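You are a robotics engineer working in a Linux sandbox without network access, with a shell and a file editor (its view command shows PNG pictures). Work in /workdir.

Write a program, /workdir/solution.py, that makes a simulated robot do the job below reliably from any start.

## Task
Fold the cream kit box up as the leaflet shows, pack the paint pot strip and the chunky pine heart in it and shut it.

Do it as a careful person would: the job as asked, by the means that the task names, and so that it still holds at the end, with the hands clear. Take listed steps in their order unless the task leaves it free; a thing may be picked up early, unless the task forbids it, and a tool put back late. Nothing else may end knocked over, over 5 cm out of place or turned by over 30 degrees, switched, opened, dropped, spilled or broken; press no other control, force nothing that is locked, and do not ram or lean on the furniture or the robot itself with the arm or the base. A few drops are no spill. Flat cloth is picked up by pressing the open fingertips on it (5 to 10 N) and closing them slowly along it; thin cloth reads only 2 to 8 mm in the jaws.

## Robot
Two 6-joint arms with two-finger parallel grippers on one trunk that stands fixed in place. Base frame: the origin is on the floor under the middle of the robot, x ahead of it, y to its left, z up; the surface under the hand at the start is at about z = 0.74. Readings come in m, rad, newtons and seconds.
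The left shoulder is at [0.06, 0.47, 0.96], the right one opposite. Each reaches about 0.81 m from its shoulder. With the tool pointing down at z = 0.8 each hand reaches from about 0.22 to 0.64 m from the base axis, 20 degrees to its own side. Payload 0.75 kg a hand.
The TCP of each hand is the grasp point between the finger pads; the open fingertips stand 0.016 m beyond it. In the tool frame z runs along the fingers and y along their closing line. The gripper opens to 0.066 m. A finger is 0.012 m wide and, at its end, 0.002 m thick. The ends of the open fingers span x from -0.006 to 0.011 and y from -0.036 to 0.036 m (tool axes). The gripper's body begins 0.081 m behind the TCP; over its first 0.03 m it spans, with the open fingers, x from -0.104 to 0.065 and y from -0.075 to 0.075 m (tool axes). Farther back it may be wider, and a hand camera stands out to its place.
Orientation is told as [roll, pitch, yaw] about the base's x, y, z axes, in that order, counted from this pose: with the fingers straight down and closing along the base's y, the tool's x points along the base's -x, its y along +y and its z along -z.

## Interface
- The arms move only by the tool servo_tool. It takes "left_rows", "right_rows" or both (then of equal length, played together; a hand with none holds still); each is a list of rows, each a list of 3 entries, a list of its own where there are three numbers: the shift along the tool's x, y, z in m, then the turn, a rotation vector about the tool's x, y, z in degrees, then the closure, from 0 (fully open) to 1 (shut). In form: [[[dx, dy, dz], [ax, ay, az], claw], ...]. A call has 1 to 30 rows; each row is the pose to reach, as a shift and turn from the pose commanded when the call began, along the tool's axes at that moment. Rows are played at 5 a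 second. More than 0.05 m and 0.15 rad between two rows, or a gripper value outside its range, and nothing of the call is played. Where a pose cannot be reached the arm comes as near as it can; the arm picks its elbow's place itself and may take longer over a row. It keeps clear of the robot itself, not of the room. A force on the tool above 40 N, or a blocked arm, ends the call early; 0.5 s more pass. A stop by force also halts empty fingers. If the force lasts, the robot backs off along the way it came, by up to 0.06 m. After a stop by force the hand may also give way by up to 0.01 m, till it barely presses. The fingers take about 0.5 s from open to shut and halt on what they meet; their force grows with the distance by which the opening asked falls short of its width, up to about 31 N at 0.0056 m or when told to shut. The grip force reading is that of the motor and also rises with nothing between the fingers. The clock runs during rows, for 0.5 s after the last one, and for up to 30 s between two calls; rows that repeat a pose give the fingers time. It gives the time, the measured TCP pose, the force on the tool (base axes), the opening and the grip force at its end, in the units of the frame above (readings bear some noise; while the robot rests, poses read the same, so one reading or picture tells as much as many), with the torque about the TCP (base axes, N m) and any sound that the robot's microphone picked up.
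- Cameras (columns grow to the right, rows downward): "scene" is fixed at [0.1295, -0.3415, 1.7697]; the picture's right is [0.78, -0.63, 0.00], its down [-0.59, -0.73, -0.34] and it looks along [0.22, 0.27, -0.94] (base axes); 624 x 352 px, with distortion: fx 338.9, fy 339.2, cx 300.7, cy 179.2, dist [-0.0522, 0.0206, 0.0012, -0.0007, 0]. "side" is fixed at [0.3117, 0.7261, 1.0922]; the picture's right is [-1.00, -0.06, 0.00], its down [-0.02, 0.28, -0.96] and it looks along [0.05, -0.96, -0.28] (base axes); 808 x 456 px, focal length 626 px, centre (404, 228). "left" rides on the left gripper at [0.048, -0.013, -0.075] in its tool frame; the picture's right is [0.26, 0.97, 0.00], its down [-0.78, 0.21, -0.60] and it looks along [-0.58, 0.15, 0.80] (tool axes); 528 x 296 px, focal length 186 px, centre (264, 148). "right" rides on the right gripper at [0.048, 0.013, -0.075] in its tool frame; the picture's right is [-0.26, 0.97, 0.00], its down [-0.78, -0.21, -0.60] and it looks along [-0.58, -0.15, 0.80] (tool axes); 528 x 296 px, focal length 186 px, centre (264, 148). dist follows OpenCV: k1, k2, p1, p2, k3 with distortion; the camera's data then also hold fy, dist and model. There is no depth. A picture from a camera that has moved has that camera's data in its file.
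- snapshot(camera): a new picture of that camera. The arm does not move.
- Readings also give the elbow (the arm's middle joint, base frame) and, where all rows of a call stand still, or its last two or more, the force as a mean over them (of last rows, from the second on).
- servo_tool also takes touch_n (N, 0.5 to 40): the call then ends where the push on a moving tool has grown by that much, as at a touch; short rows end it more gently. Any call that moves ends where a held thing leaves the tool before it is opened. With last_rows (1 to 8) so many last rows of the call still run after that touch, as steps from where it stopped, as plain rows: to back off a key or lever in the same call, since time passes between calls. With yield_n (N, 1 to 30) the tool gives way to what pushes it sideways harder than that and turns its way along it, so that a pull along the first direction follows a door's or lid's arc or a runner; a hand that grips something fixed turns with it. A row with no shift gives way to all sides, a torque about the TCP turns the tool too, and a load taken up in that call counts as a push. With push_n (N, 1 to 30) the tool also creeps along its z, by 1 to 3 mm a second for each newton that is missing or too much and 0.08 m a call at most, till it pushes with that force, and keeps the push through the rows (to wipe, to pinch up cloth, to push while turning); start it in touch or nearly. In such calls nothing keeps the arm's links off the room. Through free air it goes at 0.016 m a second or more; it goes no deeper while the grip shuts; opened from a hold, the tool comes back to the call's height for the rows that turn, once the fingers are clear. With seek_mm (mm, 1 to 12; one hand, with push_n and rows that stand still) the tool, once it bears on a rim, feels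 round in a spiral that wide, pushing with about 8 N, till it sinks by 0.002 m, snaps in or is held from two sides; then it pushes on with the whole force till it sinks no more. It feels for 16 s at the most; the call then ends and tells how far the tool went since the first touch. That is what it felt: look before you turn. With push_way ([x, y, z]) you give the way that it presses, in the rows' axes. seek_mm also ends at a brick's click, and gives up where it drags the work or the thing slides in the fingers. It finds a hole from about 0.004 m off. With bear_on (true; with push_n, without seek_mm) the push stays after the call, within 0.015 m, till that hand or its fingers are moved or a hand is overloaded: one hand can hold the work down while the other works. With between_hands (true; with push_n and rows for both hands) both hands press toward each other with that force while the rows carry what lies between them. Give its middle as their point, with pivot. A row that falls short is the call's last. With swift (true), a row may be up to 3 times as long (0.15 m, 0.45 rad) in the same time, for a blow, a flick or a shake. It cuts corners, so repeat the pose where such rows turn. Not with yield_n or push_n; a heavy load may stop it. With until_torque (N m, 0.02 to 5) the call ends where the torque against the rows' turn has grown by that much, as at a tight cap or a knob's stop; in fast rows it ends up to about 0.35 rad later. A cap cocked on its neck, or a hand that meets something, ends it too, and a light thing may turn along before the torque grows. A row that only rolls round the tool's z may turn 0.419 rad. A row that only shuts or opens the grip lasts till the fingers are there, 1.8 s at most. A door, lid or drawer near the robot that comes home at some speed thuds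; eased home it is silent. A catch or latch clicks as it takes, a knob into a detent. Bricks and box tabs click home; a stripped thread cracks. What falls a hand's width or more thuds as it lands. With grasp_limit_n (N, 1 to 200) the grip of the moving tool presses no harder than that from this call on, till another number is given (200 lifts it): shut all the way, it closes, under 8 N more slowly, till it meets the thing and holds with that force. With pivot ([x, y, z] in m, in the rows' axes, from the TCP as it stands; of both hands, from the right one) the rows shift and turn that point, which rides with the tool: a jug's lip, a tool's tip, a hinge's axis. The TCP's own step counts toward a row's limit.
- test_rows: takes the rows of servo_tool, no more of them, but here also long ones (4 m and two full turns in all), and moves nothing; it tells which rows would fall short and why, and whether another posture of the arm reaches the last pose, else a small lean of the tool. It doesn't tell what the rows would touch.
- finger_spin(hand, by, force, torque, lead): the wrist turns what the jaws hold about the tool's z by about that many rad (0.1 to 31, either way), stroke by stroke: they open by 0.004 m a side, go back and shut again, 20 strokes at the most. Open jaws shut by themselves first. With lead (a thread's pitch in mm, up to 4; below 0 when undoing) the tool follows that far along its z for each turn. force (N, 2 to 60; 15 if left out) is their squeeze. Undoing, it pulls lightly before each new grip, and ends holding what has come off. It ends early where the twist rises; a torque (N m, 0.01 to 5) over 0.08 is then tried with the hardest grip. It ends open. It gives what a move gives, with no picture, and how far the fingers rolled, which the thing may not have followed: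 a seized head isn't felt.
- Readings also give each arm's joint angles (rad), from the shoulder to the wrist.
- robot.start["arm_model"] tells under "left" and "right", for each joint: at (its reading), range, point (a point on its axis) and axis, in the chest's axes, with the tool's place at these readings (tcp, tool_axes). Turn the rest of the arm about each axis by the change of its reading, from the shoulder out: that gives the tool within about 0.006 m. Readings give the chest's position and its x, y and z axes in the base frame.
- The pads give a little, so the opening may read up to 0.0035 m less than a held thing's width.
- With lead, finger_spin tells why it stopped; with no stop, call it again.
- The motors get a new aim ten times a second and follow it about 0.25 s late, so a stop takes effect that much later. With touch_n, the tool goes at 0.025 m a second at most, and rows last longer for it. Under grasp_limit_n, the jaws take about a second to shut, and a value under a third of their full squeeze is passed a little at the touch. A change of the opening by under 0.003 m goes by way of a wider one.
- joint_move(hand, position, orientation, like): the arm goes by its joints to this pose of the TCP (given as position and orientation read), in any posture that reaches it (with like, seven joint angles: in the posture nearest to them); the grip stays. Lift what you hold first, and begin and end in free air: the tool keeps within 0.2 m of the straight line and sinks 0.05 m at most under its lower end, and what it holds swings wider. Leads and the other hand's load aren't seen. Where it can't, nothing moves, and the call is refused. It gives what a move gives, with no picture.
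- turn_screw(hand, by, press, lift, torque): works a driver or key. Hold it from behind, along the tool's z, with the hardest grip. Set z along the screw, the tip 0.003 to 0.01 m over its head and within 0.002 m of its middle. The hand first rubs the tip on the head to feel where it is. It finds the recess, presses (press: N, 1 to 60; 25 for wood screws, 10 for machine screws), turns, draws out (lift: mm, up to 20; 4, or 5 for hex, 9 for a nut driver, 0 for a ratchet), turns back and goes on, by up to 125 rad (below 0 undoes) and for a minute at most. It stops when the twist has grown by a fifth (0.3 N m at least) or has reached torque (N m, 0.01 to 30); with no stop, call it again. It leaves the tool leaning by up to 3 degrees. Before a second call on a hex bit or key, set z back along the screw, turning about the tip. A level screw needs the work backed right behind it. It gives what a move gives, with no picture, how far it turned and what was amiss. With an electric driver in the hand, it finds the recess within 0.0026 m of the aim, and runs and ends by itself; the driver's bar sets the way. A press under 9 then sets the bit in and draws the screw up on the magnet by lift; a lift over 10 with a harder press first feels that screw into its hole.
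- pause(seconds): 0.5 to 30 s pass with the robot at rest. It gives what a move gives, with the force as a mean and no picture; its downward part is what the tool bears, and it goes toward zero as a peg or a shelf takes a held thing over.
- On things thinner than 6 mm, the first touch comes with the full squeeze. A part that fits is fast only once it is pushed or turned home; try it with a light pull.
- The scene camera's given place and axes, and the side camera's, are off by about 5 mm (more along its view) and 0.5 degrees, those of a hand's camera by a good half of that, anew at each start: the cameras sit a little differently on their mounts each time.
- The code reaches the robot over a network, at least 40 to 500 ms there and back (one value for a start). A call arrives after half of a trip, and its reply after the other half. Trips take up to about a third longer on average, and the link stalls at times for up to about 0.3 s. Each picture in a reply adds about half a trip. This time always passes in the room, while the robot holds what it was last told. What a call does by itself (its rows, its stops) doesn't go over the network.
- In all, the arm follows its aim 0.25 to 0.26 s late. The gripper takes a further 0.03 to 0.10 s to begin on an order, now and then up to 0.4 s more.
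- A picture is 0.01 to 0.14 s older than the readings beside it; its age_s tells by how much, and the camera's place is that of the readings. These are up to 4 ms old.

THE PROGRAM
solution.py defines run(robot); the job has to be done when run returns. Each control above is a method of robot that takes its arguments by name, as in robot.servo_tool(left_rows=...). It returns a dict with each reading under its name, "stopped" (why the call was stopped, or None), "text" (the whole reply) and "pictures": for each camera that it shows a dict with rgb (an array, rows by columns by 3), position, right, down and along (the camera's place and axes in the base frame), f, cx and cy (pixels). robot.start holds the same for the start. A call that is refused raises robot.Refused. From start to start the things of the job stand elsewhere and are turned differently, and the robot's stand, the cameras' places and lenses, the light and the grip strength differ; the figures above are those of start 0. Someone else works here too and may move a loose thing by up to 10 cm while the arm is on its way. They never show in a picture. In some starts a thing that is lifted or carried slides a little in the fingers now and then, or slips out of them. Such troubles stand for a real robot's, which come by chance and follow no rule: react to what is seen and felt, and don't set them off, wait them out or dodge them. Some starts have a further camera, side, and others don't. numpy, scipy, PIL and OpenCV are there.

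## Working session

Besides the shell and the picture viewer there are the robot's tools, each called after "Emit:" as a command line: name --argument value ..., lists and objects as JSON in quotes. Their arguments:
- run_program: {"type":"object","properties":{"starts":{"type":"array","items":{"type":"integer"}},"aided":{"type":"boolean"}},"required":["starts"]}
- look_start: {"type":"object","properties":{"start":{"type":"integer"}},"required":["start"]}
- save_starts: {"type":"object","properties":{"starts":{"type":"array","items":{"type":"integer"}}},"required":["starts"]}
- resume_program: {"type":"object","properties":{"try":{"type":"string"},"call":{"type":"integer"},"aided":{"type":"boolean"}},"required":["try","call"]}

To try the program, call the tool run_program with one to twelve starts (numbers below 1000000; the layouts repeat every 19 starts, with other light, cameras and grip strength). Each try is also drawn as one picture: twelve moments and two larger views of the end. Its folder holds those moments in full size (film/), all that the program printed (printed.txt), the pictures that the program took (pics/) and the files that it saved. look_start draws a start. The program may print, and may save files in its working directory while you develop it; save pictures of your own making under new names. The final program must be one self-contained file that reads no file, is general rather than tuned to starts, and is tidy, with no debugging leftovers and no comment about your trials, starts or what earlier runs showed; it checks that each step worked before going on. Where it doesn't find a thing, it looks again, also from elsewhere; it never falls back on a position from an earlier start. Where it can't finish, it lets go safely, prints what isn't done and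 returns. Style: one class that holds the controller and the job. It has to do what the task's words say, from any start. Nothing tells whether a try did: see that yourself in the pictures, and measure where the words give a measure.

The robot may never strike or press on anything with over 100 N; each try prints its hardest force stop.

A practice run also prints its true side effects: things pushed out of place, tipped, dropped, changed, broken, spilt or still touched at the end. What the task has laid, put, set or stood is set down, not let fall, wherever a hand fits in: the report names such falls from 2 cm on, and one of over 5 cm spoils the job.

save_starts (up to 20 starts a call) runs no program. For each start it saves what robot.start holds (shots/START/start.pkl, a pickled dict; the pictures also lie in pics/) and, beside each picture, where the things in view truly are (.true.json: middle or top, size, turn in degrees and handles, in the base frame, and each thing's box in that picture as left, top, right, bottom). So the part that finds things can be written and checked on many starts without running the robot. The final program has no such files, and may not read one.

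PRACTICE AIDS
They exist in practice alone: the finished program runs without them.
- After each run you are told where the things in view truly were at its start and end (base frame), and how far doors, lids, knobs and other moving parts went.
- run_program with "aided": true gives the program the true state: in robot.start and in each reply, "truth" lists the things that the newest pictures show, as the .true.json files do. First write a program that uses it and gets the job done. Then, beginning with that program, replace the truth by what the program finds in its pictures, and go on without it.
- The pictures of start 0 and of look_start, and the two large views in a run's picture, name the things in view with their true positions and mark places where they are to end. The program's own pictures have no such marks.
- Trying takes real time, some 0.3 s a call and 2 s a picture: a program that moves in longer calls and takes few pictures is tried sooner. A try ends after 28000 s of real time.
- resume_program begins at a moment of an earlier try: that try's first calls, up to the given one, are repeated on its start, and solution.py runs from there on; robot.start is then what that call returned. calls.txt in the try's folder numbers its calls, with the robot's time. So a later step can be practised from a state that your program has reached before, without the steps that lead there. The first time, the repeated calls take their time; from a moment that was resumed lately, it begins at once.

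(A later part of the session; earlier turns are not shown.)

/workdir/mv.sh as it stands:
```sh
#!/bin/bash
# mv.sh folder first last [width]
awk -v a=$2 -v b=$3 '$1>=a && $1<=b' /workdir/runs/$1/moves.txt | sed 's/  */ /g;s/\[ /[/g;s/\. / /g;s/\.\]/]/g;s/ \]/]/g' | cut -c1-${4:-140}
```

```bash
cd /workdir && sed -n 1,300p src/e_fold.py
```

```text
    # ---- Laying the box out ----

    def find_blank(self):
        """Finds the flat blank from above, or else through the right hand's camera."""
        self.aside(*HANDS)
        self.scene = self.snapshot("scene")
        self.box = self.match_blank(self.scene)
        for y in (-0.2, -0.05, -0.35):
            if not self.box:
                self.go("right", self.vantage("right", np.array([0.4, y, TABLE]), facing("right"), 0.36))
                self.box = self.match_blank(self.look("right"))
        if not self.box:
            raise RuntimeError("the box is nowhere to be seen")

    def learn_arms(self):
        self.find_blank()
        self.study(SIGHTS[:5], 0.04)

    def drag(self, hands, x, y, yaw):
        """Slides the box, which these hands press down, to a place; it takes both hands to turn it."""
        was, goal = np.array([self.box["x"], self.box["y"], self.box["yaw"]]), np.array([x, y, yaw])
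        held = {hand: self.tip(hand)[0][:2] - was[:2] for hand in hands}

        def ways(hand, path):
            force, last = -self.arm[hand].load[2], self.tip(hand)[0][:2]
            for at in path:
                pull = TABLE_FRICTION * force * (at - last) / max(np.linalg.norm(at - last), 0.002)
                yield np.r_[at, self.aimed(hand)[0][2]], None, None, np.r_[pull, -force, 0, 0, 0]
                last = at

        def slide(paths):
            self.play({hand: self.route(hand, list(ways(hand, paths[hand]))) for hand in hands})

        places = np.linspace(was, goal, int(self.off(*goal) / 0.01) + 2)[1:]
        paths = {hand: [place[:2] + about(Z, place[2] - was[2])[:2, :2] @ held[hand] for place in places] for hand in hands}
        slide(paths)
        miss = {hand: paths[hand][-1] - self.tip(hand)[0][:2] for hand in hands}
        if max(map(np.linalg.norm, miss.values())) > 0.003:
            slide({hand: [paths[hand][-1] + np.clip(miss[hand], -0.008, 0.008)] for hand in hands})
        slide({hand: [self.tip(hand)[0][:2]] for hand in hands})
        self.box.update(x=x, y=y, yaw=yaw)

    def off(self, x, y, yaw):
        """How far the box's middle, or its end by being turned, is from a place."""
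        return max(abs(x - self.box["x"]), abs(y - self.box["y"]), 0.003 * abs(yaw - self.box["yaw"]))

    def shift(self, place, within=0.01):
        """Brings the box, its lid still flat, to a place with fingertips pressed on it."""
        for _ in range(4):
            if self.off(*place) < within:
                return
            if self.off(self.box["x"], self.box["y"], place[2]) >= within and self.box["y"] > -0.1:
                self.hold_down("right", self.spot(0, 110), facing("right", 0, 20), 1, 7)
                self.hold_down("left", self.spot(0, -110 if self.box["inner"] < 10 else -20), facing("left", 60, 20), 1, 8)
                self.drag(HANDS, *place)
                self.let_up("left")
                self.aside("left")
            else:
                self.hold_down("right", self.spot(0, 35), facing("right"), 0.5, 6)
                if abs(place[1] - self.box["y"]) > 0.05:
                    self.drag(["right"], place[0], self.box["y"], self.box["yaw"])
                self.drag(["right"], *place[:2], self.box["yaw"])
            self.let_up("right")
            self.relocate(0.012)
        if self.off(*place) > within + 0.008:
            raise RuntimeError("the box doesn't slide into place")

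    def relocate(self, moved):
        self.go("right", self.overlook("right"))
        view = self.look("right")
        if self.box["left side"] < 2:
            self.box = self.match_blank(view) or self.box
        self.track([view], {"x": moved, "y": moved, "yaw": 200 * moved})

    def lay_out(self):
        """Slides the blank toward the left hand and off the back of the table, and then square to its place."""
        self.find_blank()
        self.relocate(0.008)
        R, t = frames(self.box)["floor"]
        if self.box["y"] < -0.09 or self.box["x"] > 0.43:
            self.shift((t[0] + min(0.17 - (RIM @ R.T + t)[:, 0].min(), 0.02), -0.06, self.box["yaw"]), 0.025)
        self.shift(FAR_SIDE_PLACE)
        self.study(SIGHTS, 0)

    # ---- Bending a panel up off the table ----

    def crease(self, name, along, R):
        """Gives the ways of a hand that closes across a crease of the flat drawing, so many mm along it.

        A way is told by one fingertip (-1 the inner, 1 the outer, 0 their middle): how far out from the crease and above
        the card it is, the gap, the tilt toward the box, and how hard that fingertip presses down and pulls inward."""
        panel, (B, t) = PANELS[name], frames(self.box)["floor"]
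        out = B @ panel.way
        origin = t + B @ (panel.at + along / 1000 * abs(panel.axis)) + Z * (CARD / 2 + 0.005 * abs(R[2, 0]))

        def way(finger, u, z, gap=66, tilt=0, force=0, pull=0):
            lever, push = (cosd(tilt) * out + sind(tilt) * Z) * finger * gap / 2000, -force * Z - pull * out
            return origin + (u * out + z * Z) / 1000 - lever, about(np.cross(out, Z), tilt) @ R, 1 - gap / 66, np.r_[push, np.cross(lever, push)]
        return way

    def felt(self, hand, name):
        """Where the inner fingertip is, in mm out from a panel's crease and above the card, and the gap."""
        panel, (B, t), (p, R) = PANELS[name], frames(self.box)["floor"], self.tip(hand)
        out = B @ panel.way
        at = 1000 * (p - t - B @ panel.at) - R[:, 1] * np.sign(R[:, 1] @ out) * self.opening(hand) / 2
        return at @ out, at[2] - 1, self.opening(hand)

    def straddle(self, hand, name, along, inside, gap, tilt, top, force):
        """Sets one fingertip on the card, so many mm inside a crease, with the other one beyond the panel's edge."""
        def course(spin):
            way = self.crease(name, along, self.upright(hand, spin))
            return [way(-1, 3 - inside, 70, gap, tilt)] + [way(-1, -inside, 0, 60, t) for t in np.linspace(tilt, top, 4)]

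        spin = min((90, -90) if PANELS[name].way[0] else (0, 180), key=lambda spin: self.posture(hand, course(spin))[1])
        self.go(hand, *course(spin))
        self.check(hand, moved=0.002, **{name: 1.5})
        way = self.crease(name, along, self.upright(hand, spin))
        rows = self.route(hand, [way(-1, 3 - inside, z, gap, tilt) for z in (25, 10)], 0.02)
        rows += [self.route(hand, [way(-1, -inside, z, gap, tilt, f)])[-1] for z, f in ((5, 0), (1, 0), (0, force / 2), (0, force))]
        self.play({hand: rows})
        return way

    def let_go(self, hand, name, way, tilt, expected):
        """Lifts the hand off a bent panel and looks how that has come to rest."""
        u, z, gap = self.felt(hand, name)
        self.arm[hand].claw = 1 - gap / 66
        self.move(hand, way(-1, u, z + 3, gap, tilt), way(-1, u, z + 12, min(gap + 10, 66), tilt - 5), pace=0.2)
        self.move(hand, way(-1, u + 6, 70, 66, 0), way(0, 40, 100), grasp_limit_n=200)
        views = [self.look(hand)]
        self.move(hand, way(0, -60, 130))
        self.box[name] = expected
        ears = {ear: 10 for ear in PANELS if PANELS[ear].parent == name and "side" in name and expected > 60}
        self.track(views + [self.look(hand)], {"x": 0.008, "y": 0.004, "yaw": 1.5, name: 12, **ears})

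    def pinch(self, hand, name, along, flat):
        """Pinches a low panel between a fingertip pressed on the card and one at its edge, and tilts it up about the first."""
        length, angle, top, force = LENGTH[name], 0 if flat else max(self.box[name], 3), 38, 17
        inside = 5 if flat else 61 - length * cosd(angle)
        tilt = -2 if flat else -1 if angle < 8 else 0
        way = self.straddle(hand, name, along, inside, min(66, length + inside + 6), tilt, top, force)
        u, z, _ = self.felt(hand, name)
        p, R, _, load = way(-1, u, z, length * cosd(angle) - u, tilt, force, 3)
        if flat:
            for tight in (2.5, 5.7):
                self.move(hand, (p, R, 1 - (length - u - tight) / 66, load), pace=0.07)
                if self.now[hand + "_grip_force"] > 4:
                    break
        else:
            self.play({hand: [(self.solve(hand, p, R, self.arm[hand].aim)[0], 1, load)] * 4}, grasp_limit_n=5)
        u, z, gap = self.felt(hand, name)
        ways = []
        for t in np.arange(tilt + 1, top, 1.5 if flat else 2.5):
            wider = np.sqrt(length ** 2 - (length * sind(angle) - u * sind(t)) ** 2) - u * cosd(t) - length * cosd(angle) + u
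            p, R, _, load = way(-1, u, z + 2 * sind(t), gap + (0 if flat else wider), t, force, 3)
            ways.append((p, R, None, load))
        self.move(hand, *ways)
        self.let_go(hand, name, way, top, 10 if flat else 20 + 0.7 * angle)

    def sweep(self, hand, name, along, angle, force):
        """Holds the card with one fingertip and closes the other one, tilted, over a raised panel till its crease has set."""
        length, top = LENGTH[name], 24
        way = self.straddle(hand, name, along, min(62 - length * cosd(self.box[name]), 0.95 * length), 66, 2, top, force)
        u, z, _ = self.felt(hand, name)
        z += 2 * sind(top)
        angle = min(angle, 87 + top + np.degrees(np.arcsin(min(-u * cosd(top) / length, 1))))
        gap = (z * cosd(angle) - u * sind(angle)) / sind(angle - top) - 1
        self.move(hand, *[way(-1, u, z, min(0.65 * length - u * cosd(t), 62), t, force, 3) for t in np.linspace(2, top, 3)],
                  way(-1, u, z, gap, top, force, 3), pace=0.08)
        self.wait(1 if name == "inner" else 5)
        self.move(hand, way(-1, u, z - 0.4, min(12 - u, 62), top / 2, force / 2), pace=0.12)
        self.let_go(hand, name, way, top / 2, 0.6 * (angle - 24))

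    def lift(self, hand, name, along, least, place=None):
        """Pinches a panel up, again and again, till it stands at this angle by itself."""
        flat = False
        for _ in range(10):
            if self.box[name] >= least:
                return
            if place:
                self.shift(place, 0.02)
            flat = self.box[name] < 8 and not flat
            self.pinch(hand, name, along, flat)
        raise RuntimeError(f"the {name} doesn't come up")

    def bend(self, hand, name, along, rest, angle, force, place=None):
        """Bends a panel up off the table, and over to this angle till it comes to rest as steep as asked."""
        for sweeps in range(6):
            self.lift(hand, name, along, 40, place)
            if self.box[name] > rest + 2 - 2 * sweeps:
                return
            if place:
                self.shift(place, 0.02)
            self.sweep(hand, name, along, angle, force)
        raise RuntimeError(f"the {name} doesn't stay up")

    # ---- The tray ----

    def fold_sides(self):
        x, y, yaw = NEAR_SIDE_PLACE
        room = min(self.stand_room("right", self.posture("right", [(np.array([x - 0.108, y - 0.05, TABLE]), R)])[0])
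                   for R in (about(Z, yaw - 180) @ facing("right", spin) for spin in (90, -90)))
        self.aside("left")
        near = x + np.clip(0.01 - room, -0.012, 0.02), y, yaw
        for name, place, force in (("left side", FAR_SIDE_PLACE, 19), ("right side", near, 13)):
            if self.box[name] < 79:
                self.shift(place)
                self.bend("right", name, 55, 86, 159, force, place)

    def hold_flat(self, hand):
        """Holds the box by the wall that still lies flat on the hand's own side."""
        self.hold_down(hand, self.spot(0, -118 * SIDE[hand]), self.upright(hand, 90, 15), 0.6, 14)

    def fold_ear(self, hand, name, rest):
        """Takes an ear by its top edge and turns it about its crease."""
        panel, side = PANELS[name], PANELS[PANELS[name].parent]

        def way(angle, flip, up=0, gap=0):
            B, t = frames({**self.box, panel.parent: 90, name: angle})[name]
            top, across = B @ side.way, flip * B[:, 2]
            R = np.array([np.cross(top, across), across, -top]).T
            return t + B @ (side.at + side.way * (41 + up) / 1000 + panel.way * 0.113) + 0.003 * R[:, 0], R, 1 - gap / 66

        def course(flip):
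            first = max(self.box[name], -8)
            return [way(first, flip, 45, 50)] + [way(angle, flip) for angle in np.linspace(first, overbend(rest), 12)]

        flip = min((1, -1), key=lambda flip: self.posture(hand, course(flip))[1] + max(-R[0, 0] for _, R, _ in course(flip)))
        self.go(hand, *course(flip))
        self.check(hand, **{name: 8, panel.parent: 3})
        self.move(hand, (*course(flip)[1][:2], None), step=0.02)
        self.move(hand, course(flip)[1], pace=0.15)
        if self.opening(hand) > 0.5:
            self.move(hand, *course(flip)[2:], swing=0.13)
            self.wait(2)
            self.move(hand, *[way(angle, flip) for angle in np.linspace(overbend(rest), rest, 6)[1:]], swing=0.13)
            self.box[name] = rest - 4
        self.move(hand, way(self.box[name], flip, 0, 30), way(self.box[name], flip, 60, 66), pace=0.15)
        self.check(hand, **{name: 15, panel.parent: 3})

    def fold_ears(self):
        self.shift(WORK_PLACE, 0.009)
        for hand, end, rest in (("right", "back", 92), ("left", "front", 89)):
            ears = [name for name in (f"left {end} ear", f"right {end} ear") if self.box[name] < 78]
            if ears:
                self.hold_flat(OTHER[hand])
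                for name in ears:
                    for _ in range(3):
                        self.fold_ear(hand, name, rest)
                        if self.box[name] > 78:
                            break
                    else:
                        raise RuntimeError(f"the {name} doesn't stay in")
                self.let_up(OTHER[hand])

    def raise_front(self):
        """Lifts the front wall by the inner wall, which stands up from its end."""
        way = self.crease("front", 0, self.upright("left"))
        self.go("left", way(0, 60, 35, 40))
        self.move("left", way(0, 58.3, 35, 0), pace=0.15)
        if self.opening("left") < 0.5:
            raise RuntimeError("the fingers missed the inner wall")
        self.move("left", *[way(0, 58.3 * cosd(a) - 36 * sind(a / 4), 58.3 * sind(a) + 36 * cosd(a / 4) - 1, 0, a / 4)
                            for a in np.linspace(0, 66, 9)[1:]])
        self.move("left", way(0, 30, 88, 50, 10), way(0, 35, 110, 66), pace=0.15)
        self.box.update(front=27, inner=65)
        self.check("left", moved=0.002, front=10, inner=10)

    def roll_front(self):
        """One pad scoops the front wall upright; then the other finger rolls the inner wall over the ears and down against it."""
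        way = self.crease("front", -40, self.upright("left", 0, 0, -15))
        first = max(self.box["front"] - 15, 12)
        u, z = 47 * cosd(first), 47 * sind(first)
        self.move("left", way(-1, 50, 110, 66, -45), way(1, u + 45, z + 45, 66, -45), way(1, u, z, 66, -45), step=0.02)
        self.move("left", *[way(1, 48 * cosd(a), 48 * sind(a), 66, -45) for a in np.linspace(first + 8, 94, 8)])
        for low, u, z in ((45, 32, 76), (35, 37, 61), (27, 39, 49), (22, 35, 38), (20, 30, 30)):
            self.move("left", way(1, -2, low, np.hypot(u, z - low), -np.degrees(np.arctan2(z - low, u))), pace=0.1, step=0.008)
            for _ in range(3):
                if self.lag("left")[2] > 0.013:
                    self.wait(1.5)
            if self.lag("left")[2] > 0.018:
                raise RuntimeError("the inner wall rests on the ears")
        self.move("left", way(1, 1, 18, 0, 0, 4), pace=0.1, step=0.008)
        if self.opening("left") > 11:
            raise RuntimeError("the double wall doesn't close")
        self.move("left", (*self.tip("left"), 0.8, SLACK))
        self.move("left", (None, None, 1), grasp_limit_n=8)
        self.box.update(front=90, ridge=55, inner=123)

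    def lock_front(self):
        """The left fingers keep the double wall together while the right ones press its top, till the tabs click home."""
        R = self.upright("right", 55, 20, 15)
        self.let_up("right", 0.07)
        self.settle("right")
        self.move("right", (self.spot(62, -35, 95), R, 0.3))
        self.check("right", moved=0.004, ridge=10, inner=10)
        for y in (-78.5, -76, -81):
            self.move("right", (self.spot(62, y, 72), R, 1))
            self.move("right", (self.spot(62, y, 60),), step=0.005)
            for force in (10, 22):
                self.move("right", (self.spot(62, y, 53), R, 1, np.r_[-force * Z, 0, 0, 0]))
```

```bash
cd /workdir && sed -n 300,563p src/e_fold.py; cat full.py res.py; cat dev.py 2>/dev/null | head -150
```

```text
                self.move("right", (self.spot(62, y, 53), R, 1, np.r_[-force * Z, 0, 0, 0]))
            for _ in range(2):
                if not self.clicked:
                    self.wait(1.5)
                if not self.clicked:
                    self.release("left", 4)
                    self.move("left", (None, None, 1), grasp_limit_n=6)
            if self.clicked:
                self.release("left", 6)
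                self.wait(3)
            self.move("right", (self.spot(62, y, 62), R, 1, SLACK))
            if self.clicked:
                break
        self.move("right", (self.spot(62, -30, 95),))
        self.release("left", 24)
        self.move("left", (self.aimed("left")[0] + 0.07 * Z,), grasp_limit_n=200)

    def fold_front(self):
        if not self.clicked:
            self.shift(WORK_PLACE, 0.025)
            if self.box["front"] < 15 and self.box["inner"] < 62:
                self.hold_flat("right")
                self.bend("left", "inner", 0, 74, 145, 13)
                self.let_up("right")
            self.hold_down("right", self.spot(0, 50), self.upright("right", 0, 15), 0.6, 15)
            self.go("left", self.crease("front", 0, self.upright("left"))(0, 50, 110, 66))
            self.check("left", inner=4, front=3)
            if self.box["front"] < 15:
                self.raise_front()
            self.roll_front()
            self.lock_front()
        if not self.clicked:
            self.box.update(front=52, ridge=35, inner=75)
            raise RuntimeError("the inner wall's tabs didn't click")
        self.box.update({name: 89 for name in PANELS if "side" in name or "front" in name}, ridge=90, inner=90)
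        self.survey()

    # ---- The lid ----

    def hold_tray(self):
        """Holds the tray down by its floor, at the work place."""
        if self.box["back"] + self.box["lid"] < 12:
            self.shift(WORK_PLACE, 0.015)
        self.hold_down("left", self.spot(0, -20), self.upright("left", 90, 30), 0.1, 7)
        if self.off(*WORK_PLACE[:2], self.box["yaw"]) > 0.008:
            self.drag(["left"], *WORK_PLACE[:2], self.box["yaw"])
        self.press("left", 17)
        self.relocate(0.008)

    def by_edge(self, name, x, y, angles, gap=0, up=0, flip=1, slant=0):
        """The way in which the fingers come along the lid from its far end and take a panel at a point of the drawing."""
        B, t = frames({**self.box, **angles})[name]
        R = about(B[:, 2], -slant) @ np.array([flip * B[:, 0], flip * B[:, 2], -B[:, 1]]).T
        return t + B @ np.array([x, y, 0]) / 1000 - R[:, 2] * up / 1000, R, 1 - gap / 66

    def by_flap(self, angles, gap=0, up=0):
        return self.by_edge("flap", 0, 316, dict(zip(("back", "lid", "flap"), angles)), gap, up)

    def lid_angles(self):
        return self.box["back"], self.box["lid"], self.box["flap"]

    def take_flap(self):
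        """Takes the flap by its end: from the table by getting a finger under it, or else along it."""
        if self.box["back"] + self.box["lid"] < 12:
            self.box.update(back=0, lid=0)
            self.lift("right", "flap", 0, 13)
            self.box.update(lid=3, flap=32)
            (p, R, claw), out = self.by_flap(self.lid_angles(), 52), 0.018 * frames(self.box)["floor"][0][:, 1]
            self.go("right", (p + out + 0.02 * Z, R, claw))
            self.move("right", (p + out,), (p,), step=0.008)
        else:
            self.go("right", self.by_flap(self.lid_angles(), 50, 40))
            self.check("right", moved=0.001, back=3, lid=4, flap=5)
            self.move("right", self.by_flap(self.lid_angles(), 50), step=0.02)
        self.move("right", self.by_flap(self.lid_angles()), pace=0.15)
        if self.opening("right") < 0.5:
            raise RuntimeError("the fingers missed the flap")

    def lead_lid(self, *stops):
        """Leads the back wall, the lid and the flap by the flap through these sets of their angles, and lets go at the last."""
        for stop in stops:
            first = np.array(self.lid_angles())
            self.move("right", *map(self.by_flap, np.linspace(first, stop, int(abs(stop - first).max() / 10) + 2)[1:]))
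            if self.opening("right") < 0.5:
                raise RuntimeError("the flap slipped out of the fingers")
            self.box.update(zip(("back", "lid", "flap"), stop))
            if stop[2] > 90:
                self.wait(2)
        self.move("right", self.by_flap(stops[-1], 50), self.by_flap(stops[-1], 66, 50), pace=0.15)

    def raise_lid(self):
        self.take_flap()
        self.lead_lid((0, 60, 10), (0, 105, -15), (45, 60, -15), (85, 36, -26), (35, 45, 0))
        self.box.update(back=30, lid=45)
        self.check("right", moved=0.001, back=3, lid=4, flap=8)

    def fold_wing(self, name, rest):
        """Takes a wing of the standing lid by its end and turns it about its crease."""
        sign = PANELS[name].way[0]

        def way(angle, flip, up=0, gap=0):
            was = np.array(self.lid_angles()[:2])
            back, lid = was + ([34, 42] - was) * min((angle - self.box[name]) / 75, 1)
            return self.by_edge(name, 107 * sign, 254, {name: angle, "back": back, "lid": lid}, gap, up, flip, 20 * sign)

        def course(flip):
            return [way(self.box[name], flip, 45, 50)] + [way(angle, flip) for angle in np.linspace(self.box[name], overbend(rest), 12)]

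        flip = min((1, -1), key=lambda flip: self.posture("right", course(flip))[1])
        self.go("right", *course(flip))
        self.check("right", moved=0.001, back=2, lid=3, **{name: 4})
        self.move("right", way(self.box[name], flip, 0, 50), step=0.02)
        self.move("right", way(self.box[name], flip), pace=0.15)
        if self.opening("right") > 0.5:
            self.move("right", *course(flip)[2:], swing=0.13)
            self.box.update(back=34, lid=42)
            self.wait(4)
            self.move("right", *[way(angle, flip) for angle in np.linspace(overbend(rest), rest + 3, 6)[1:]], swing=0.13)
            self.box[name] = rest
        self.move("right", way(self.box[name], flip, 0, 30), way(self.box[name], flip, 60, 40), pace=0.15)
        self.box.update(back=29, lid=42)
        self.check("right", moved=0.001, back=2, lid=3, **{name: 10})

    def fold_flap(self):
        self.take_flap()
        self.lead_lid((10, 25, 50), (0, 15, 126), (18, 45, 48))
        self.box.update(back=12, lid=37, flap=58)
        self.check("right", moved=0.001, back=3, lid=4, flap=8)

    def fold_lid(self):
        self.hold_tray()
        for name in ("left wing", "right wing"):
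            for _ in range(3):
                if self.box[name] > 85:
                    break
                if self.box["back"] < 15 or self.box["lid"] < 25:
                    self.raise_lid()
                self.fold_wing(name, 90.5)
            if self.box[name] <= 82:
                raise RuntimeError(f"the {name} doesn't stay in")
        self.fold_flap()
        if self.box["flap"] < 42:
            raise RuntimeError("the flap doesn't stay in")
        self.let_up("left", 0.09)

    def astride(self, y, z, gap=0, lean=50):
        """The right hand's way behind the lid, told by where its upper fingertip is over the floor."""
        return self.spot(0, y + gap / 2 * cosd(lean), z - gap / 2 * sind(lean)), self.upright("right", 0, lean), 1 - gap / 66

    def poke(self, y, z, lean=35):
        return self.spot(0, y, z), self.upright("left", 0, lean), 1

    def nudge(self, hand, *ways):
        self.move(hand, *ways, step=0.012, pace=0.12)
        if np.linalg.norm(self.tip(hand)[0] - ways[-1][0]) > 0.012:
            raise RuntimeError("the lid jams")

    def flap_edge(self, **angles):
        """Where the flap's free edge is, in mm along the box's floor and above it."""
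        placed = frames({**self.box, **angles})
        (R, t), (B, floor) = placed["flap"], placed["floor"]
        return 1000 * (B.T @ (t + R @ [0, 0.33, 0] - floor))[1:]

    def lower_lid(self):
        """The right hand brings the back wall up and the lid down till the wings are in, while the left one backs the tray."""
        begun = self.box["back"] > 70 and self.box["lid"] > 55
        over = self.astride(50, 110, 66, 41) if begun else self.astride(300, 70)
        self.play({"left": self.travel("left", [self.poke(-125 if begun else -100, 35, 45)]), "right": self.travel("right", [over])})
        if not begun:
            self.move("left", self.poke(-82, 35, 45))
            for leg in (((230, 85), (180, 105), (135, 95), (135, 70)), ((140, 52), (125, 52)), ((110, 65, 10), (95, 73, 30)),
                        ((76, 77, 50),), ((60, 78, 58),), ((48, 76, 66),)):
                self.nudge("right", *[self.astride(*stop) for stop in leg])
            self.box.update(back=86, lid=69)
        self.nudge("right", self.astride(36, 74, 66, 41))
        self.nudge("left", self.poke(-125, 35, 45), (*self.poke(-150, 75)[:2], 0))

    def tuck_flap(self):
        """The left fingers carry the flap's edge over the front wall, and the right hand presses the lid down on it."""
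        self.check("left", moved=0.003, lid=4, flap=5)
        y, z = self.flap_edge()
        lid = min(self.box["lid"], 157 - self.box["back"])
        arc = [self.flap_edge(lid=lid, flap=flap) for flap in np.linspace(self.box["flap"] + 12, 100, 4)]
        self.nudge("left", self.poke(y - 20, z - 3), self.poke(y + 6, z - 9), *[self.poke(y + 2, z - 7) for y, z in arc])
        self.nudge("left", self.poke(-54, 54))
        self.nudge("right", self.astride(34, 68, 64, 36))
        self.nudge("right", self.astride(32.4, 62.4, 62.1, 30.7))
        self.nudge("left", self.poke(-62, 56))
        self.nudge("left", self.poke(-100, 72))
        self.nudge("right", self.astride(31.5, 54, 59, 23))

    def shut(self):
        self.survey(0.004, back=4, lid=4, flap=4)
        self.lower_lid()
        self.tuck_flap()
        self.nudge("left", self.poke(-90, 90), self.poke(-58, 75, 30), self.poke(-58, 56, 30))
        self.wait(5)
        self.nudge("right", self.astride(34, 65, 66, 20), self.astride(60, 140, 66, 20))
        self.nudge("left", self.poke(-58, 70, 30), self.poke(-80, 140, 30))
        self.box.update(back=89, lid=92, flap=86)
        self.survey(back=4, lid=8)
        self.go("left", self.vantage("left", self.spot(0, -80, 50), self.upright("left"), 0.18))
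        view, before = self.look("left"), np.array([[self.spot(x, -94, 35) for x in range(-40, 41, 10)]])
        if sample(wood_in(view), project(view, before), 0).mean() < 0.4:
            self.box.update(lid=85, flap=45)
            raise RuntimeError("the flap is outside the front wall")
        if self.box["back"] + self.box["lid"] < 177:
            raise RuntimeError("the lid doesn't stay shut")

    # ---- The job ----

    def withdraw(self):
        """Lets go of the card and draws both hands back the way they point."""
        for hand in HANDS:
            try:
                if self.opening(hand) < 50:
                    self.release(hand, 14)
                p, R = self.aimed(hand)
                if p[2] < self.headroom(hand):
                    self.move(hand, (p - 0.01 * R[:, 2], R, None, SLACK), (p - 0.04 * R[:, 2] + 0.04 * Z,), step=0.015)
                self.move(hand, (None, None, 0), grasp_limit_n=200)
            except RuntimeError:
                continue

    def run(self):
        ears = [name for name in PANELS if "ear" in name]
        steps = [("finding the box", self.learn_arms, []),
                 ("clearing the work place", self.park, []),
                 ("laying the box out", self.lay_out, []),
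                 ("folding the sides up", self.fold_sides, ["left side", "right side"]),
                 ("folding the ears in", self.fold_ears, ears),
                 ("rolling the front wall over", self.fold_front, ["front", "ridge", "inner"]),
                 ("folding the lid, its wings and its flap", self.fold_lid, ["back", "lid", "left wing", "right wing", "flap"]),
                 ("packing the strip and the heart", self.pack, ["back", "lid"]),
                 ("shutting the lid", self.shut, ["back", "lid", "flap"])]
        for hand in HANDS:
            self.find_fingers(hand)
        for done, (what, step, panels) in enumerate(steps):
            trouble = self.attempt(step, panels)
            if trouble:
                print(f"Not done, because {trouble}:", "; ".join(what for what, _, _ in steps[done:]))
                break
        self.attempt(lambda: self.aside(*HANDS), [])

    def attempt(self, step, panels):
        """Does a step; after trouble, draws back, looks at these panels anew and tries again. Gives the lasting trouble."""
        trouble = None
        for _ in range(4):
            try:
                for hand in HANDS:
                    self.settle(hand)
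                if trouble and panels:
                    self.survey(0.02, **{name: 20 for name in panels})
                    self.survey(0.005, **{name: 6 for name in panels})
                step()
                return None
            except RuntimeError as error:
                trouble = str(error)
                self.withdraw()
        return trouble


def run(robot):
    BoxPacker(robot).run()
import sys; sys.path.insert(0,'/workdir')
from dv import *
def run(robot):
    s=Dev(robot); s.tries=3; s.run()
import sys; sys.path.insert(0,'/workdir')
from dv import *
def run(robot):
    run,call,step=open('/workdir/resume.txt').read().split()
    s=Dev.restore(robot,run,int(call)); s.tries=2
    s.go_on(step)
import pickle, numpy as np, os, glob
from see import *
np.set_printoptions(suppress=True,linewidth=200)
def mm(v): return np.round(np.array(v)*1000,1)
NAME={'right side':'right side','left side':'left side','right front ear':'right front ear','left front ear':'left front ear','right back ear':'right back ear','left back ear':'left back ear','front wall':'front','wall top':'ridge','inner wall':'inner','back wall':'back','lid':'lid','right lid wing':'right wing','left lid wing':'left wing','lid flap':'flap'}
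def short(n): return n if ' ' not in n else n[0].upper()+n.split()[1][0]
def draw(S,view,box,name):
    im=cv2.resize(view.rgb[...,::-1],None,fx=2,fy=2,interpolation=cv2.INTER_CUBIC)
    names,pts,nr,backed=S.rim_points(view,box)
    for u,b in zip(view.project(S.placed(frames(box),names,pts)),backed):
        if abs(u).max()<2000: cv2.circle(im,(int(u[0]*2+1),int(u[1]*2+1)),1,(255,0,0) if b else (0,0,255),-1)
    cv2.imwrite(name,im)
class Dev:
    calls=0
    def note(s,*a):
        if a[0]=='short':
            if getattr(s,'shorted',-1)==s.calls: return
            s.shorted=s.calls
        with open('log.txt','a') as f: print(f"[{s.calls} {s.now.get('t'):.0f}]",*a,file=f)
    def call(s,name,**k):
        s.calls+=1; r=super().call(name,**k)
        for key in r:
            if not key.startswith(('left_','right_','chest','left joints','right joints')) and key not in('t','text','stopped','truth','pictures','taken','stops so far'): s.note('REPLY',key[:24],str(r[key])[:90])
        if name=='snapshot':
            with open('pics.pkl','ab') as f: pickle.dump(dict(call=s.calls,cam=k['camera'],pic=r['pictures'][k['camera']],now={a:b for a,b in s.now.items() if a not in('pictures','text','arm_model')},box=dict(getattr(s,'box',{})),error=s.error),f)
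        return r
    def things(s): return {t['name'].replace('cream kit box ',''):t for t in s.now.get('truth',[])}
    def true_angles(s): t=s.things(); return {v:t[k]['now'] for k,v in NAME.items() if k in t}
    def angles(s):
        b=s.things().get('cream kit box',{})
        return ' '.join(f"{short(k)}={v:.0f}" for k,v in s.true_angles().items() if abs(v)>0.6)+(f" box={b['centre'][0]*1000:.0f},{b['centre'][1]*1000:.0f},{b['yaw']%360:.0f}" if b else '')+(f" tilt={b.get('tilt')}" if b.get('tilt') else '')
    def believed(s): b=s.box; return f"{b['x']*1000:.1f},{b['y']*1000:.1f},{b['yaw']:.1f} "+' '.join(f"{short(k)}={v:.0f}" for k,v in b.items() if k in PANELS and abs(v)>0.6)
    def cheat(s):
        s.box.update(s.true_angles()); b=s.things().get('cream kit box')
        if b:
            new=np.array([*b['centre'][:2],b['yaw']%360])
            if getattr(s,'told',None) is not None:
                for k,d in zip(('x','y','yaw'),new-s.told): s.box[k]+=d
            s.told=new
    def shot(s,*cams):
        for c in cams: s.call('snapshot',camera=c)
    def stat(s,tag,hand):
        p,R=s.tip(hand); a,Ra=s.tip(hand,s.aim[hand]); B,o=frames(s.box)['floor']; o=o-0.001*Z
        s.note(tag,hand[0],'tip',mm(B.T@(p-o)),'lag',mm(B.T@(p-a)),'F',np.round(B.T@s.now[hand+'_wrist_force']),'op',mm(s.now[hand+'_opening']),s.now[hand+'_grip_force'],s.angles())
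    def dump(s):
        d={k:v for k,v in s.__dict__.items() if k!='robot' and not callable(v)}; d['now']={k:v for k,v in s.now.items() if k not in('pictures','text')}
        return d
    def auto(s):
        with open('states.pkl','ab') as f: pickle.dump(s.dump(),f)
    def play(s,*a,**k): s.auto(); return super().play(*a,**k)
    def keep(s,name): s.auto(); s.note('KEEP',name)
    def restore(s,robot,path,call=None):
        if call is None: d=pickle.load(open(path,'rb'))
        else: d=[d for d in records(glob.glob(f'/workdir/runs/{path}_*/states.pkl')[0]) if d.get('calls',0)==call][0]
        s.__dict__.update(d); s.robot=robot; s.now.update({k:v for k,v in robot.start.items() if k!='pictures'})
def records(path):
    with open(path,'rb') as f:
        while True:
            try: yield pickle.load(f)
            except EOFError: return
```

```bash
cd /workdir && cat dv.py; cat fl.sh; ls runs | tail -12
```

```text
import pickle, numpy as np, os, glob, sys, time, traceback
from sol import *
import sol
np.set_printoptions(suppress=True,linewidth=200)
def mm(v): return np.round(np.array(v)*1000,1)
NAME={'right side':'right side','left side':'left side','right front ear':'right front ear','left front ear':'left front ear','right back ear':'right back ear','left back ear':'left back ear','front wall':'front','wall top':'ridge','inner wall':'inner','back wall':'back','lid':'lid','right lid wing':'right wing','left lid wing':'left wing','lid flap':'flap'}
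def short(n): return n if ' ' not in n else n[0].upper()+n.split()[1][0]
def records(path):
    with open(path,'rb') as f:
        while True:
            try: yield pickle.load(f)
            except EOFError: return
def rundir(run): return '/workdir/runs/'+run if isinstance(run,str) and '_' in run else glob.glob(f'/workdir/runs/{int(run):03d}_*')[0]
class Dev(BoxPacker):
    calls=0; quiet=False
    def note(s,*a):
        if s.quiet: return
        with open('log.txt','a') as f: print(f"[{s.calls} {s.now.get('t'):.0f}]",*a,file=f)
    def call(s,name,**k):
        s.calls+=1
        try: r=super().call(name,**k)
        except RuntimeError as e: s.note('REFUSED',str(e)[:200]); raise
        for key in r:
            if not key.startswith(('left_','right_','chest','left joints','right joints')) and key not in('t','text','stopped','truth','pictures','taken','stops so far'): s.note('REPLY',key[:30],str(r[key])[:70],s.where())
        if name=='snapshot':
            with open('pics.pkl','ab') as f: pickle.dump(dict(call=s.calls,cam=k['camera'],pic=r['pictures'][k['camera']],state=s.dump(),where=s.where()),f)
        return r
    def where(s):
        fs=[f for f in traceback.extract_stack() if f.filename.endswith('sol.py') and f.name not in('call','play','move','snapshot','look','run','go')]
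        return '>'.join(f.name for f in fs[-3:])+(f':{fs[-1].lineno}' if fs else '')
    def truth(s): return {t['name'].replace('cream kit box ',''):t for t in s.now.get('truth',[])}
    def true_angles(s): t=s.truth(); return {v:t[k]['now'] for k,v in NAME.items() if k in t}
    def angles(s):
        b=s.truth().get('cream kit box',{})
        return ' '.join(f"{short(k)}={v:.0f}" for k,v in s.true_angles().items() if abs(v)>0.6)+(f" box={b['centre'][0]*1000:.0f},{b['centre'][1]*1000:.0f},{b['yaw']%360:.0f}" if b else '')+(f" tilt={b.get('tilt')}" if b.get('tilt') else '')
    def offs(s):
        b=s.truth().get('cream kit box')
        return np.round([1000*(s.box['x']-b['centre'][0]),1000*(s.box['y']-b['centre'][1]),(s.box['yaw']-b['yaw']+180)%360-180]).astype(int) if b else None
    def track(s,views,doubts):
        prior=dict(s.box); t0=time.process_time(); r=super().track(views,doubts); t=s.true_angles()
        with open('tracks.pkl','ab') as f: pickle.dump(dict(call=s.calls,views=[dict(lens=v.lens,at=v.at,axes=v.axes) for v in views],doubts=doubts,prior=prior,box=dict(s.box),true=t,tbox=s.truth().get('cream kit box'),where=s.where()),f)
        s.note('see',s.where().split('>check')[0].split('>')[-1],f"{s.box['x']*1000:.0f},{s.box['y']*1000:.0f},{s.box['yaw']:.0f}",'off',s.offs(),' '.join(f"{short(k)}={s.box[k]:.0f}/{t.get(k,np.nan):.0f}" for k in PANELS if k in doubts or (k in t and abs(t[k]-s.box[k])>5)),r if r is not None else '')
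        return r
    def calibrate(s):
        f=super().calibrate(); s.note('cal',' '.join(f"{x[0][0]}{v:.1f}" for x,v in zip(s.sights,f)),'off',s.offs())
        for h in HANDS: s.note(' ',h[0],np.round(s.arm[h].error*np.r_[[57.3]*6,[1000]*6,[57.3]*3],1).tolist())
        return f
    tries=4
    def attempt(s,step,panels):
        def logged():
            s.note('== STEP',step.__name__)
            try: step()
            except RuntimeError as e:
                s.note('FAILED',str(e)[:80],'@',[f"{f.name}:{f.lineno}" for f in traceback.extract_tb(e.__traceback__)[1:]][-4:],s.angles()); s.tries-=1
                if s.tries<=0: s.shot('left','right','scene'); raise SystemError
                raise
            s.note('== DONE',step.__name__,s.angles(),f'cpu {time.process_time():.0f}')
            if step.__name__==getattr(s,'until',None): s.shot('scene'); raise SystemError
        return super().attempt(logged,panels)
    def tt(s,name):
        return [t for n,t in s.truth().items() if name in n]
    def spy(s,view,name,middle,reach):
        r=super().spy(view,name,middle,reach); t=s.tt(name)
        s.note('spy',name[:5],f'{s.fit:.2f}',None if r is None else np.round(r*[1000,1000,1]),*([mm(t[0]['centre']),t[0]['yaw']%360,t[0].get('tilt')] if t else [])); return r
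    def match_thing(s,*a):
        r=super().match_thing(*a); s.fit=r[1]; return r
    def carry(s,name,hand,grip,poses):
        s.note('carry',name[:5],hand,'tilt',grip.tilt,'head',round(grip.heading-grip.place[2])%360,'to',mm(poses[-1][0]),f'cpu {time.process_time():.0f}'); return super().carry(name,hand,grip,poses)
    def go_on(s,first=0):
        steps=[(s.learn_arms,[]),(s.park,[]),(s.lay_out,[]),(s.fold_sides,['left side','right side']),(s.fold_ears,[n for n in PANELS if 'ear' in n]),(s.fold_front,['front','ridge','inner']),(s.fold_lid,['back','lid','left wing','right wing','flap']),(s.pack,['back','lid']),(s.shut,['back','lid','flap'])]
        try:
            for st,p in steps[[x[0].__name__ for x in steps].index(first):]:
                if s.attempt(st,p): break
        except SystemError: pass
    def run(s):
        try: super().run()
        except SystemError: pass
        except Exception: s.note('CRASH',traceback.format_exc()[-600:])
    def shot(s,*cams):
        for c in cams: s.call('snapshot',camera=c)
    def stat(s,tag,hand):
        p,R=s.tip(hand); a,Ra=s.aimed(hand); B,o=frames(s.box)['floor']; o=o-0.001*Z
        s.note(tag,hand[0],'tip',mm(B.T@(p-o)),'lag',mm(B.T@(p-a)),'F',np.round(B.T@s.now[hand+'_wrist_force']),'op',mm(s.now[hand+'_opening']),s.now[hand+'_grip_force'],s.angles())
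    def dump(s):
        d={k:v for k,v in s.__dict__.items() if k not in('robot','scene','close_view') and not callable(v)}; d['now']={k:v for k,v in s.now.items() if k not in('pictures','text','arm_model')}
        return d
    def play(s,routes,**k):
        with open('states.pkl','ab') as f: pickle.dump(s.dump(),f)
        try: return super().play(routes,**k)
        except RuntimeError as e: s.note('TROUBLE',str(e)[:90],s.where()); raise
        finally:
            if s.box:
                for h in routes:
                    p,R=s.tip(h); a=s.aimed(h)[0]; B,o=frames(s.box)['floor']
                    with open('moves.txt','a') as f: print(s.calls,s.where().split('>')[-1],h[0],mm(B.T@(p-o+0.001*Z)),'lag',mm(B.T@(p-a)),'F',np.round(B.T@s.now[h+'_wrist_force']),'op',mm(s.now[h+'_opening']),s.now[h+'_grip_force'],'|',s.angles(),file=f)
    @classmethod
    def restore(cls,robot,run,call):
        s=cls.__new__(cls); s.__dict__.update([d for d in records(rundir(run)+'/states.pkl') if d.get('calls',0)==call][0])
        s.robot=robot; s.now.update(robot.start); s.scene=s.close_view=None; return s
def offline(rec):
    s=Dev.__new__(Dev); s.__dict__.update(rec['state']); s.quiet=True; v=view_of(rec['pic'])
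    if rec['cam'] in HANDS: v.q=s.joints(rec['cam']); v.at,v.axes=s.camera(rec['cam'],v.q,s.arm[rec['cam']].error)
    return s,v
#!/bin/bash
# fl.sh folder a b 'hide' 'grep'
./mv.sh $1 $2 $3 260 | sed -E "s/ (${4:-zz})=-?[0-9]+//g; s/\.[0-9]( |\])/\1/g; s/:[0-9]+//; s/_front//" | grep -E "${5:-.}"
092_start30
092_start33
093_start39
093_start41
093_start42
093_start44
093_start48
093_start50
093_start53
093_start54
093_start55
093_start56
```

```bash
cd /workdir && ls -d runs/093*; ./fl.sh 093_start56 395 404 2>&1 | cut -c1-260; echo; ./fl.sh 093_start56 490 548 2>&1 | cut -c1-260
```

```text
runs/093_start39
runs/093_start41
runs/093_start42
runs/093_start44
runs/093_start48
runs/093_start50
runs/093_start53
runs/093_start54
runs/093_start55
runs/093_start56
395 let_go l [3 -78 130] lag [3 0 -1] F [4 -5 0] op 64 0 | Rs=88 Ls=88 Rf=92 Lf=90 Rb=90 Lb=92 ridge=1 lid=1 box=361,-22,178
397 straddle l [-0 -163 71] lag [-0 -1 -0] F [-0 -0 1] op 64 0 | Rs=88 Rf=92 Lf=90 Rb=90 Lb=92 ridge=1 inner=18 lid=1 box=361,-22,178
399 straddle l [0 -159 1] lag [0 -0 -0] F [-2 1 26] op 64 0 | Rs=88 Rf=92 Lf=90 Rb=90 Lb=92 ridge=1 inner=18 lid=1 box=361,-22,178
400 pinch l [0 -155 1] lag [0 0 0] F [3 -7 25] op 58 6 | Rs=88 Rf=92 Lf=90 Rb=90 Lb=92 ridge=1 inner=18 lid=1 box=361,-22,178
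401 pinch l [-0 -147 19] lag [-0 0 1] F [4 -8 25] op 48 3 | Rs=88 Rf=104 Lf=106 Rb=90 Lb=92 ridge=5 inner=62 lid=1 box=361,-22,178
402 let_go l [-0 -149 20] lag [0 0 0] F [-1 1 4] op 55 0 | Rs=89 Rf=107 Lf=109 Rb=90 Lb=92 ridge=1 inner=28 box=361,-22,178
403 withdraw l [1 -125 85] lag [1 -0 -6] F [-0 0 -4] op 58 0 | Rs=88 Rf=92 Lf=90 Rb=90 Lb=92 ridge=1 inner=28 box=361,-22,178
404 withdraw l [0 -124 88] lag [-0 0 -4] F [-4 6 -2] op 65 0 | Rs=88 Rf=92 Lf=90 Rb=90 Lb=92 ridge=1 inner=28 box=361,-22,178

490 lock l [-44 -78 87] lag [1 -0 -4] F [1 1 -1] op 42 0 | Rs=90 Ls=90 Rf=90 Lf=90 Rb=90 Lb=92 front=90 ridge=94 inner=85 box=360,-23,178
491 survey l [40 -126 153] lag [0 -2 -2] F [-4 4 -0] op 66 0 | Rs=90 Rf=90 Lf=90 Rb=90 Lb=92 front=90 ridge=94 inner=85 box=360,-23,178
491 survey r [37 165 153] lag [-0 -0 -1] F [-4 -4 -2] op 66 0 | Rs=90 Rf=90 Lf=90 Rb=90 Lb=92 front=90 ridge=94 inner=85 box=360,-23,178
496 hold_down l [0 -20 31] lag [0 -0 -3] F [-0 0 2] op 60 0 | Rs=90 Ls=90 Rf=90 Lf=90 Rb=90 Lb=92 front=90 ridge=94 inner=85 box=360,-23,178
497 hold_down l [-0 -16 12] lag [-0 3 7] F [3 -3 8] op 60 0 | Rs=90 Ls=90 Rf=90 Lf=90 Rb=90 Lb=92 front=90 ridge=94 inner=85 box=360,-23,178
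498 press l [2 -18 5] lag [0 0 0] F [2 -1 3] op 60 0 | Rs=90 Ls=90 Rf=90 Lf=90 Rb=90 Lb=92 front=90 ridge=94 inner=85 box=359,-17,178
499 withdraw l [2 -40 75] lag [0 -1 -4] F [-4 5 -3] op 60 0 | Rs=90 Ls=90 Rf=90 Lf=90 Rb=90 Lb=92 front=90 ridge=94 inner=85 box=358,-13,178
500 withdraw l [4 -41 75] lag [2 -3 -4] F [-3 3 -3] op 65 0 | Rs=90 Ls=90 Rf=90 Lf=90 Rb=90 Lb=92 front=90 ridge=94 inner=85 box=358,-13,178
501 withdraw r [37 164 153] lag [-0 -0 0] F [0 -1 0] op 66 0 | Rs=90 Ls=90 Rf=90 Lf=90 Rb=90 Lb=92 front=90 ridge=94 inner=85 box=358,-13,178
504 survey l [41 -124 153] lag [1 -0 -1] F [-4 4 -2] op 65 0 | Rs=90 Rf=90 Lf=90 Rb=90 Lb=92 front=90 ridge=94 inner=85 box=358,-13,178
504 survey r [38 165 154] lag [0 -0 -0] F [-3 -2 -2] op 66 0 | Rs=90 Rf=90 Lf=90 Rb=90 Lb=92 front=90 ridge=94 inner=85 box=358,-13,178
507 survey l [42 -124 152] lag [1 -0 -2] F [-4 4 -2] op 65 0 | Rs=90 Rf=90 Lf=90 Rb=90 Lb=92 front=90 ridge=94 inner=85 box=358,-13,178
507 survey r [35 166 151] lag [-1 0 -2] F [4 3 -0] op 66 0 | Rs=90 Rf=90 Lf=90 Rb=90 Lb=92 front=90 ridge=94 inner=85 box=358,-13,178
510 hold_down l [1 -21 30] lag [1 -1 -4] F [-1 -0 2] op 60 0 | Rs=90 Ls=90 Rf=90 Lf=90 Rb=90 Lb=92 front=90 ridge=94 inner=85 box=358,-13,178
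511 hold_down l [0 -15 12] lag [0 4 7] F [3 -3 7] op 60 0 | Rs=90 Ls=90 Rf=90 Lf=90 Rb=90 Lb=92 front=90 ridge=94 inner=85 box=358,-13,178
512 press l [2 -18 4] lag [2 1 0] F [-0 3 8] op 59 0 | Rs=90 Ls=90 Rf=90 Lf=90 Rb=90 Lb=92 front=90 ridge=94 inner=85 box=358,-8,178
513 press l [3 -18 4] lag [3 1 0] F [-3 5 8] op 59 0 | Rs=90 Ls=90 Rf=90 Lf=90 Rb=90 Lb=92 front=90 ridge=94 inner=85 box=358,-8,178
514 press l [3 -18 5] lag [3 1 0] F [-1 -1 2] op 59 0 | Rs=90 Ls=90 Rf=90 Lf=90 Rb=90 Lb=92 front=90 ridge=94 inner=85 box=358,-8,178
515 press l [3 -18 4] lag [3 1 -0] F [-4 5 18] op 59 0 | Rs=90 Ls=90 Rf=90 Lf=90 Rb=90 Lb=92 front=90 ridge=94 inner=85 box=358,-8,178
516 relocate r [34 165 152] lag [-1 -1 -1] F [0 1 1] op 66 0 | Rs=90 Ls=90 Rf=90 Lf=90 Rb=90 Lb=92 front=90 ridge=94 inner=85 box=358,-8,178
518 straddle r [-2 314 67] lag [-2 2 -3] F [-1 -1 2] op 55 0 | Rs=90 Ls=90 Rf=90 Lf=90 Rb=90 Lb=92 front=90 ridge=94 inner=85 box=358,-8,178
520 straddle r [0 309 0] lag [0 0 -0] F [-2 -0 24] op 55 0 | Rs=90 Ls=90 Rf=90 Lf=90 Rb=90 Lb=92 front=90 ridge=94 inner=85 box=358,-8,178
521 pinch r [0 305 0] lag [0 -0 -0] F [7 6 28] op 46 3 | Rs=90 Ls=90 Rf=90 Lf=90 Rb=90 Lb=92 front=90 ridge=94 inner=85 box=358,-8,178
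522 pinch r [0 305 0] lag [0 -1 -0] F [6 7 30] op 46 10 | Rs=90 Ls=90 Rf=90 Lf=90 Rb=90 Lb=92 front=90 ridge=94 inner=85 box=358,-8,178
523 pinch r [1 298 14] lag [1 -2 -1] F [2 2 21] op 40 0 | Rs=90 Ls=90 Rf=90 Lf=90 Rb=90 Lb=92 front=90 ridge=94 inner=85 box=357,-8,178
524 let_go r [1 304 26] lag [1 1 -1] F [-2 -3 -2] op 49 0 | Rs=90 Ls=90 Rf=90 Lf=90 Rb=90 Lb=92 front=90 ridge=94 inner=85 box=357,-8,178
525 let_go r [0 326 101] lag [0 0 -0] F [-0 -0 -4] op 63 0 | Rs=90 Ls=90 Rf=90 Lf=90 Rb=90 Lb=92 front=90 ridge=94 inner=85 box=357,-7,178
527 let_go r [2 225 128] lag [2 -1 -3] F [3 2 0] op 63 0 | Rs=90 Ls=90 Rf=90 Lf=90 Rb=90 Lb=92 front=90 ridge=94 inner=85 box=357,-7,178
529 straddle r [-0 305 69] lag [-0 0 -1] F [-1 -1 2] op 63 0 | Rs=90 Ls=90 Rf=90 Lf=90 Rb=90 Lb=92 front=90 ridge=94 inner=85 box=357,-7,178
531 straddle r [1 304 0] lag [1 2 -1] F [1 3 34] op 65 0 | Rs=90 Ls=90 Rf=90 Lf=90 Rb=90 Lb=92 front=90 ridge=94 inner=85 box=357,-7,178
532 pinch r [0 300 0] lag [0 -0 0] F [7 8 32] op 57 4 | Rs=90 Ls=90 Rf=90 Lf=90 Rb=90 Lb=92 front=90 ridge=94 inner=85 box=357,-7,178
533 pinch r [8 290 6] lag [8 -2 -11] F [3 3 0] op 10 0 | Rs=90 Ls=90 Rf=90 Lf=90 Rb=90 Lb=92 front=90 ridge=94 inner=85 flap=1 box=357,-7,178
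534 let_go r [1 295 19] lag [1 0 -1] F [-3 -3 -2] op 21 0 | Rs=90 Ls=90 Rf=90 Lf=90 Rb=90 Lb=92 front=90 ridge=94 inner=85 flap=1 box=357,-7,178
535 let_go r [0 326 101] lag [0 -0 -0] F [0 -1 -4] op 66 0 | Rs=90 Ls=90 Rf=90 Lf=90 Rb=90 Lb=92 front=90 ridge=94 inner=85 flap=1 box=357,-7,178
537 let_go r [4 225 127] lag [4 -0 -4] F [2 3 1] op 66 0 | Rs=90 Ls=90 Rf=90 Lf=90 Rb=90 Lb=92 front=90 ridge=94 inner=85 flap=1 box=357,-7,178
539 straddle r [2 313 69] lag [2 1 -1] F [0 -0 2] op 55 0 | Rs=90 Ls=90 Rf=90 Lf=90 Rb=90 Lb=92 front=90 ridge=94 inner=85 flap=1 box=357,-7,178
541 straddle r [1 309 0] lag [1 0 -0] F [1 1 30] op 54 0 | Rs=90 Ls=90 Rf=90 Lf=90 Rb=90 Lb=92 front=90 ridge=94 inner=85 flap=1 box=357,-7,178
542 pinch r [1 305 0] lag [1 -0 0] F [6 8 28] op 47 1 | Rs=90 Ls=90 Rf=90 Lf=90 Rb=90 Lb=92 front=90 ridge=94 inner=85 flap=1 box=357,-7,178
543 pinch r [1 305 0] lag [1 -0 0] F [6 7 30] op 46 10 | Rs=90 Ls=90 Rf=90 Lf=90 Rb=90 Lb=92 front=90 ridge=94 inner=85 flap=1 box=357,-7,178
544 pinch r [1 299 15] lag [1 -0 -0] F [4 6 24] op 44 4 | Rs=90 Ls=90 Rf=90 Lf=90 Rb=90 Lb=92 front=90 ridge=94 inner=85 flap=43 box=357,-7,178
545 let_go r [1 302 16] lag [0 0 0] F [-0 -1 1] op 44 0 | Rs=90 Ls=90 Rf=90 Lf=90 Rb=90 Lb=92 front=90 ridge=94 inner=85 flap=16 box=357,-7,178
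```

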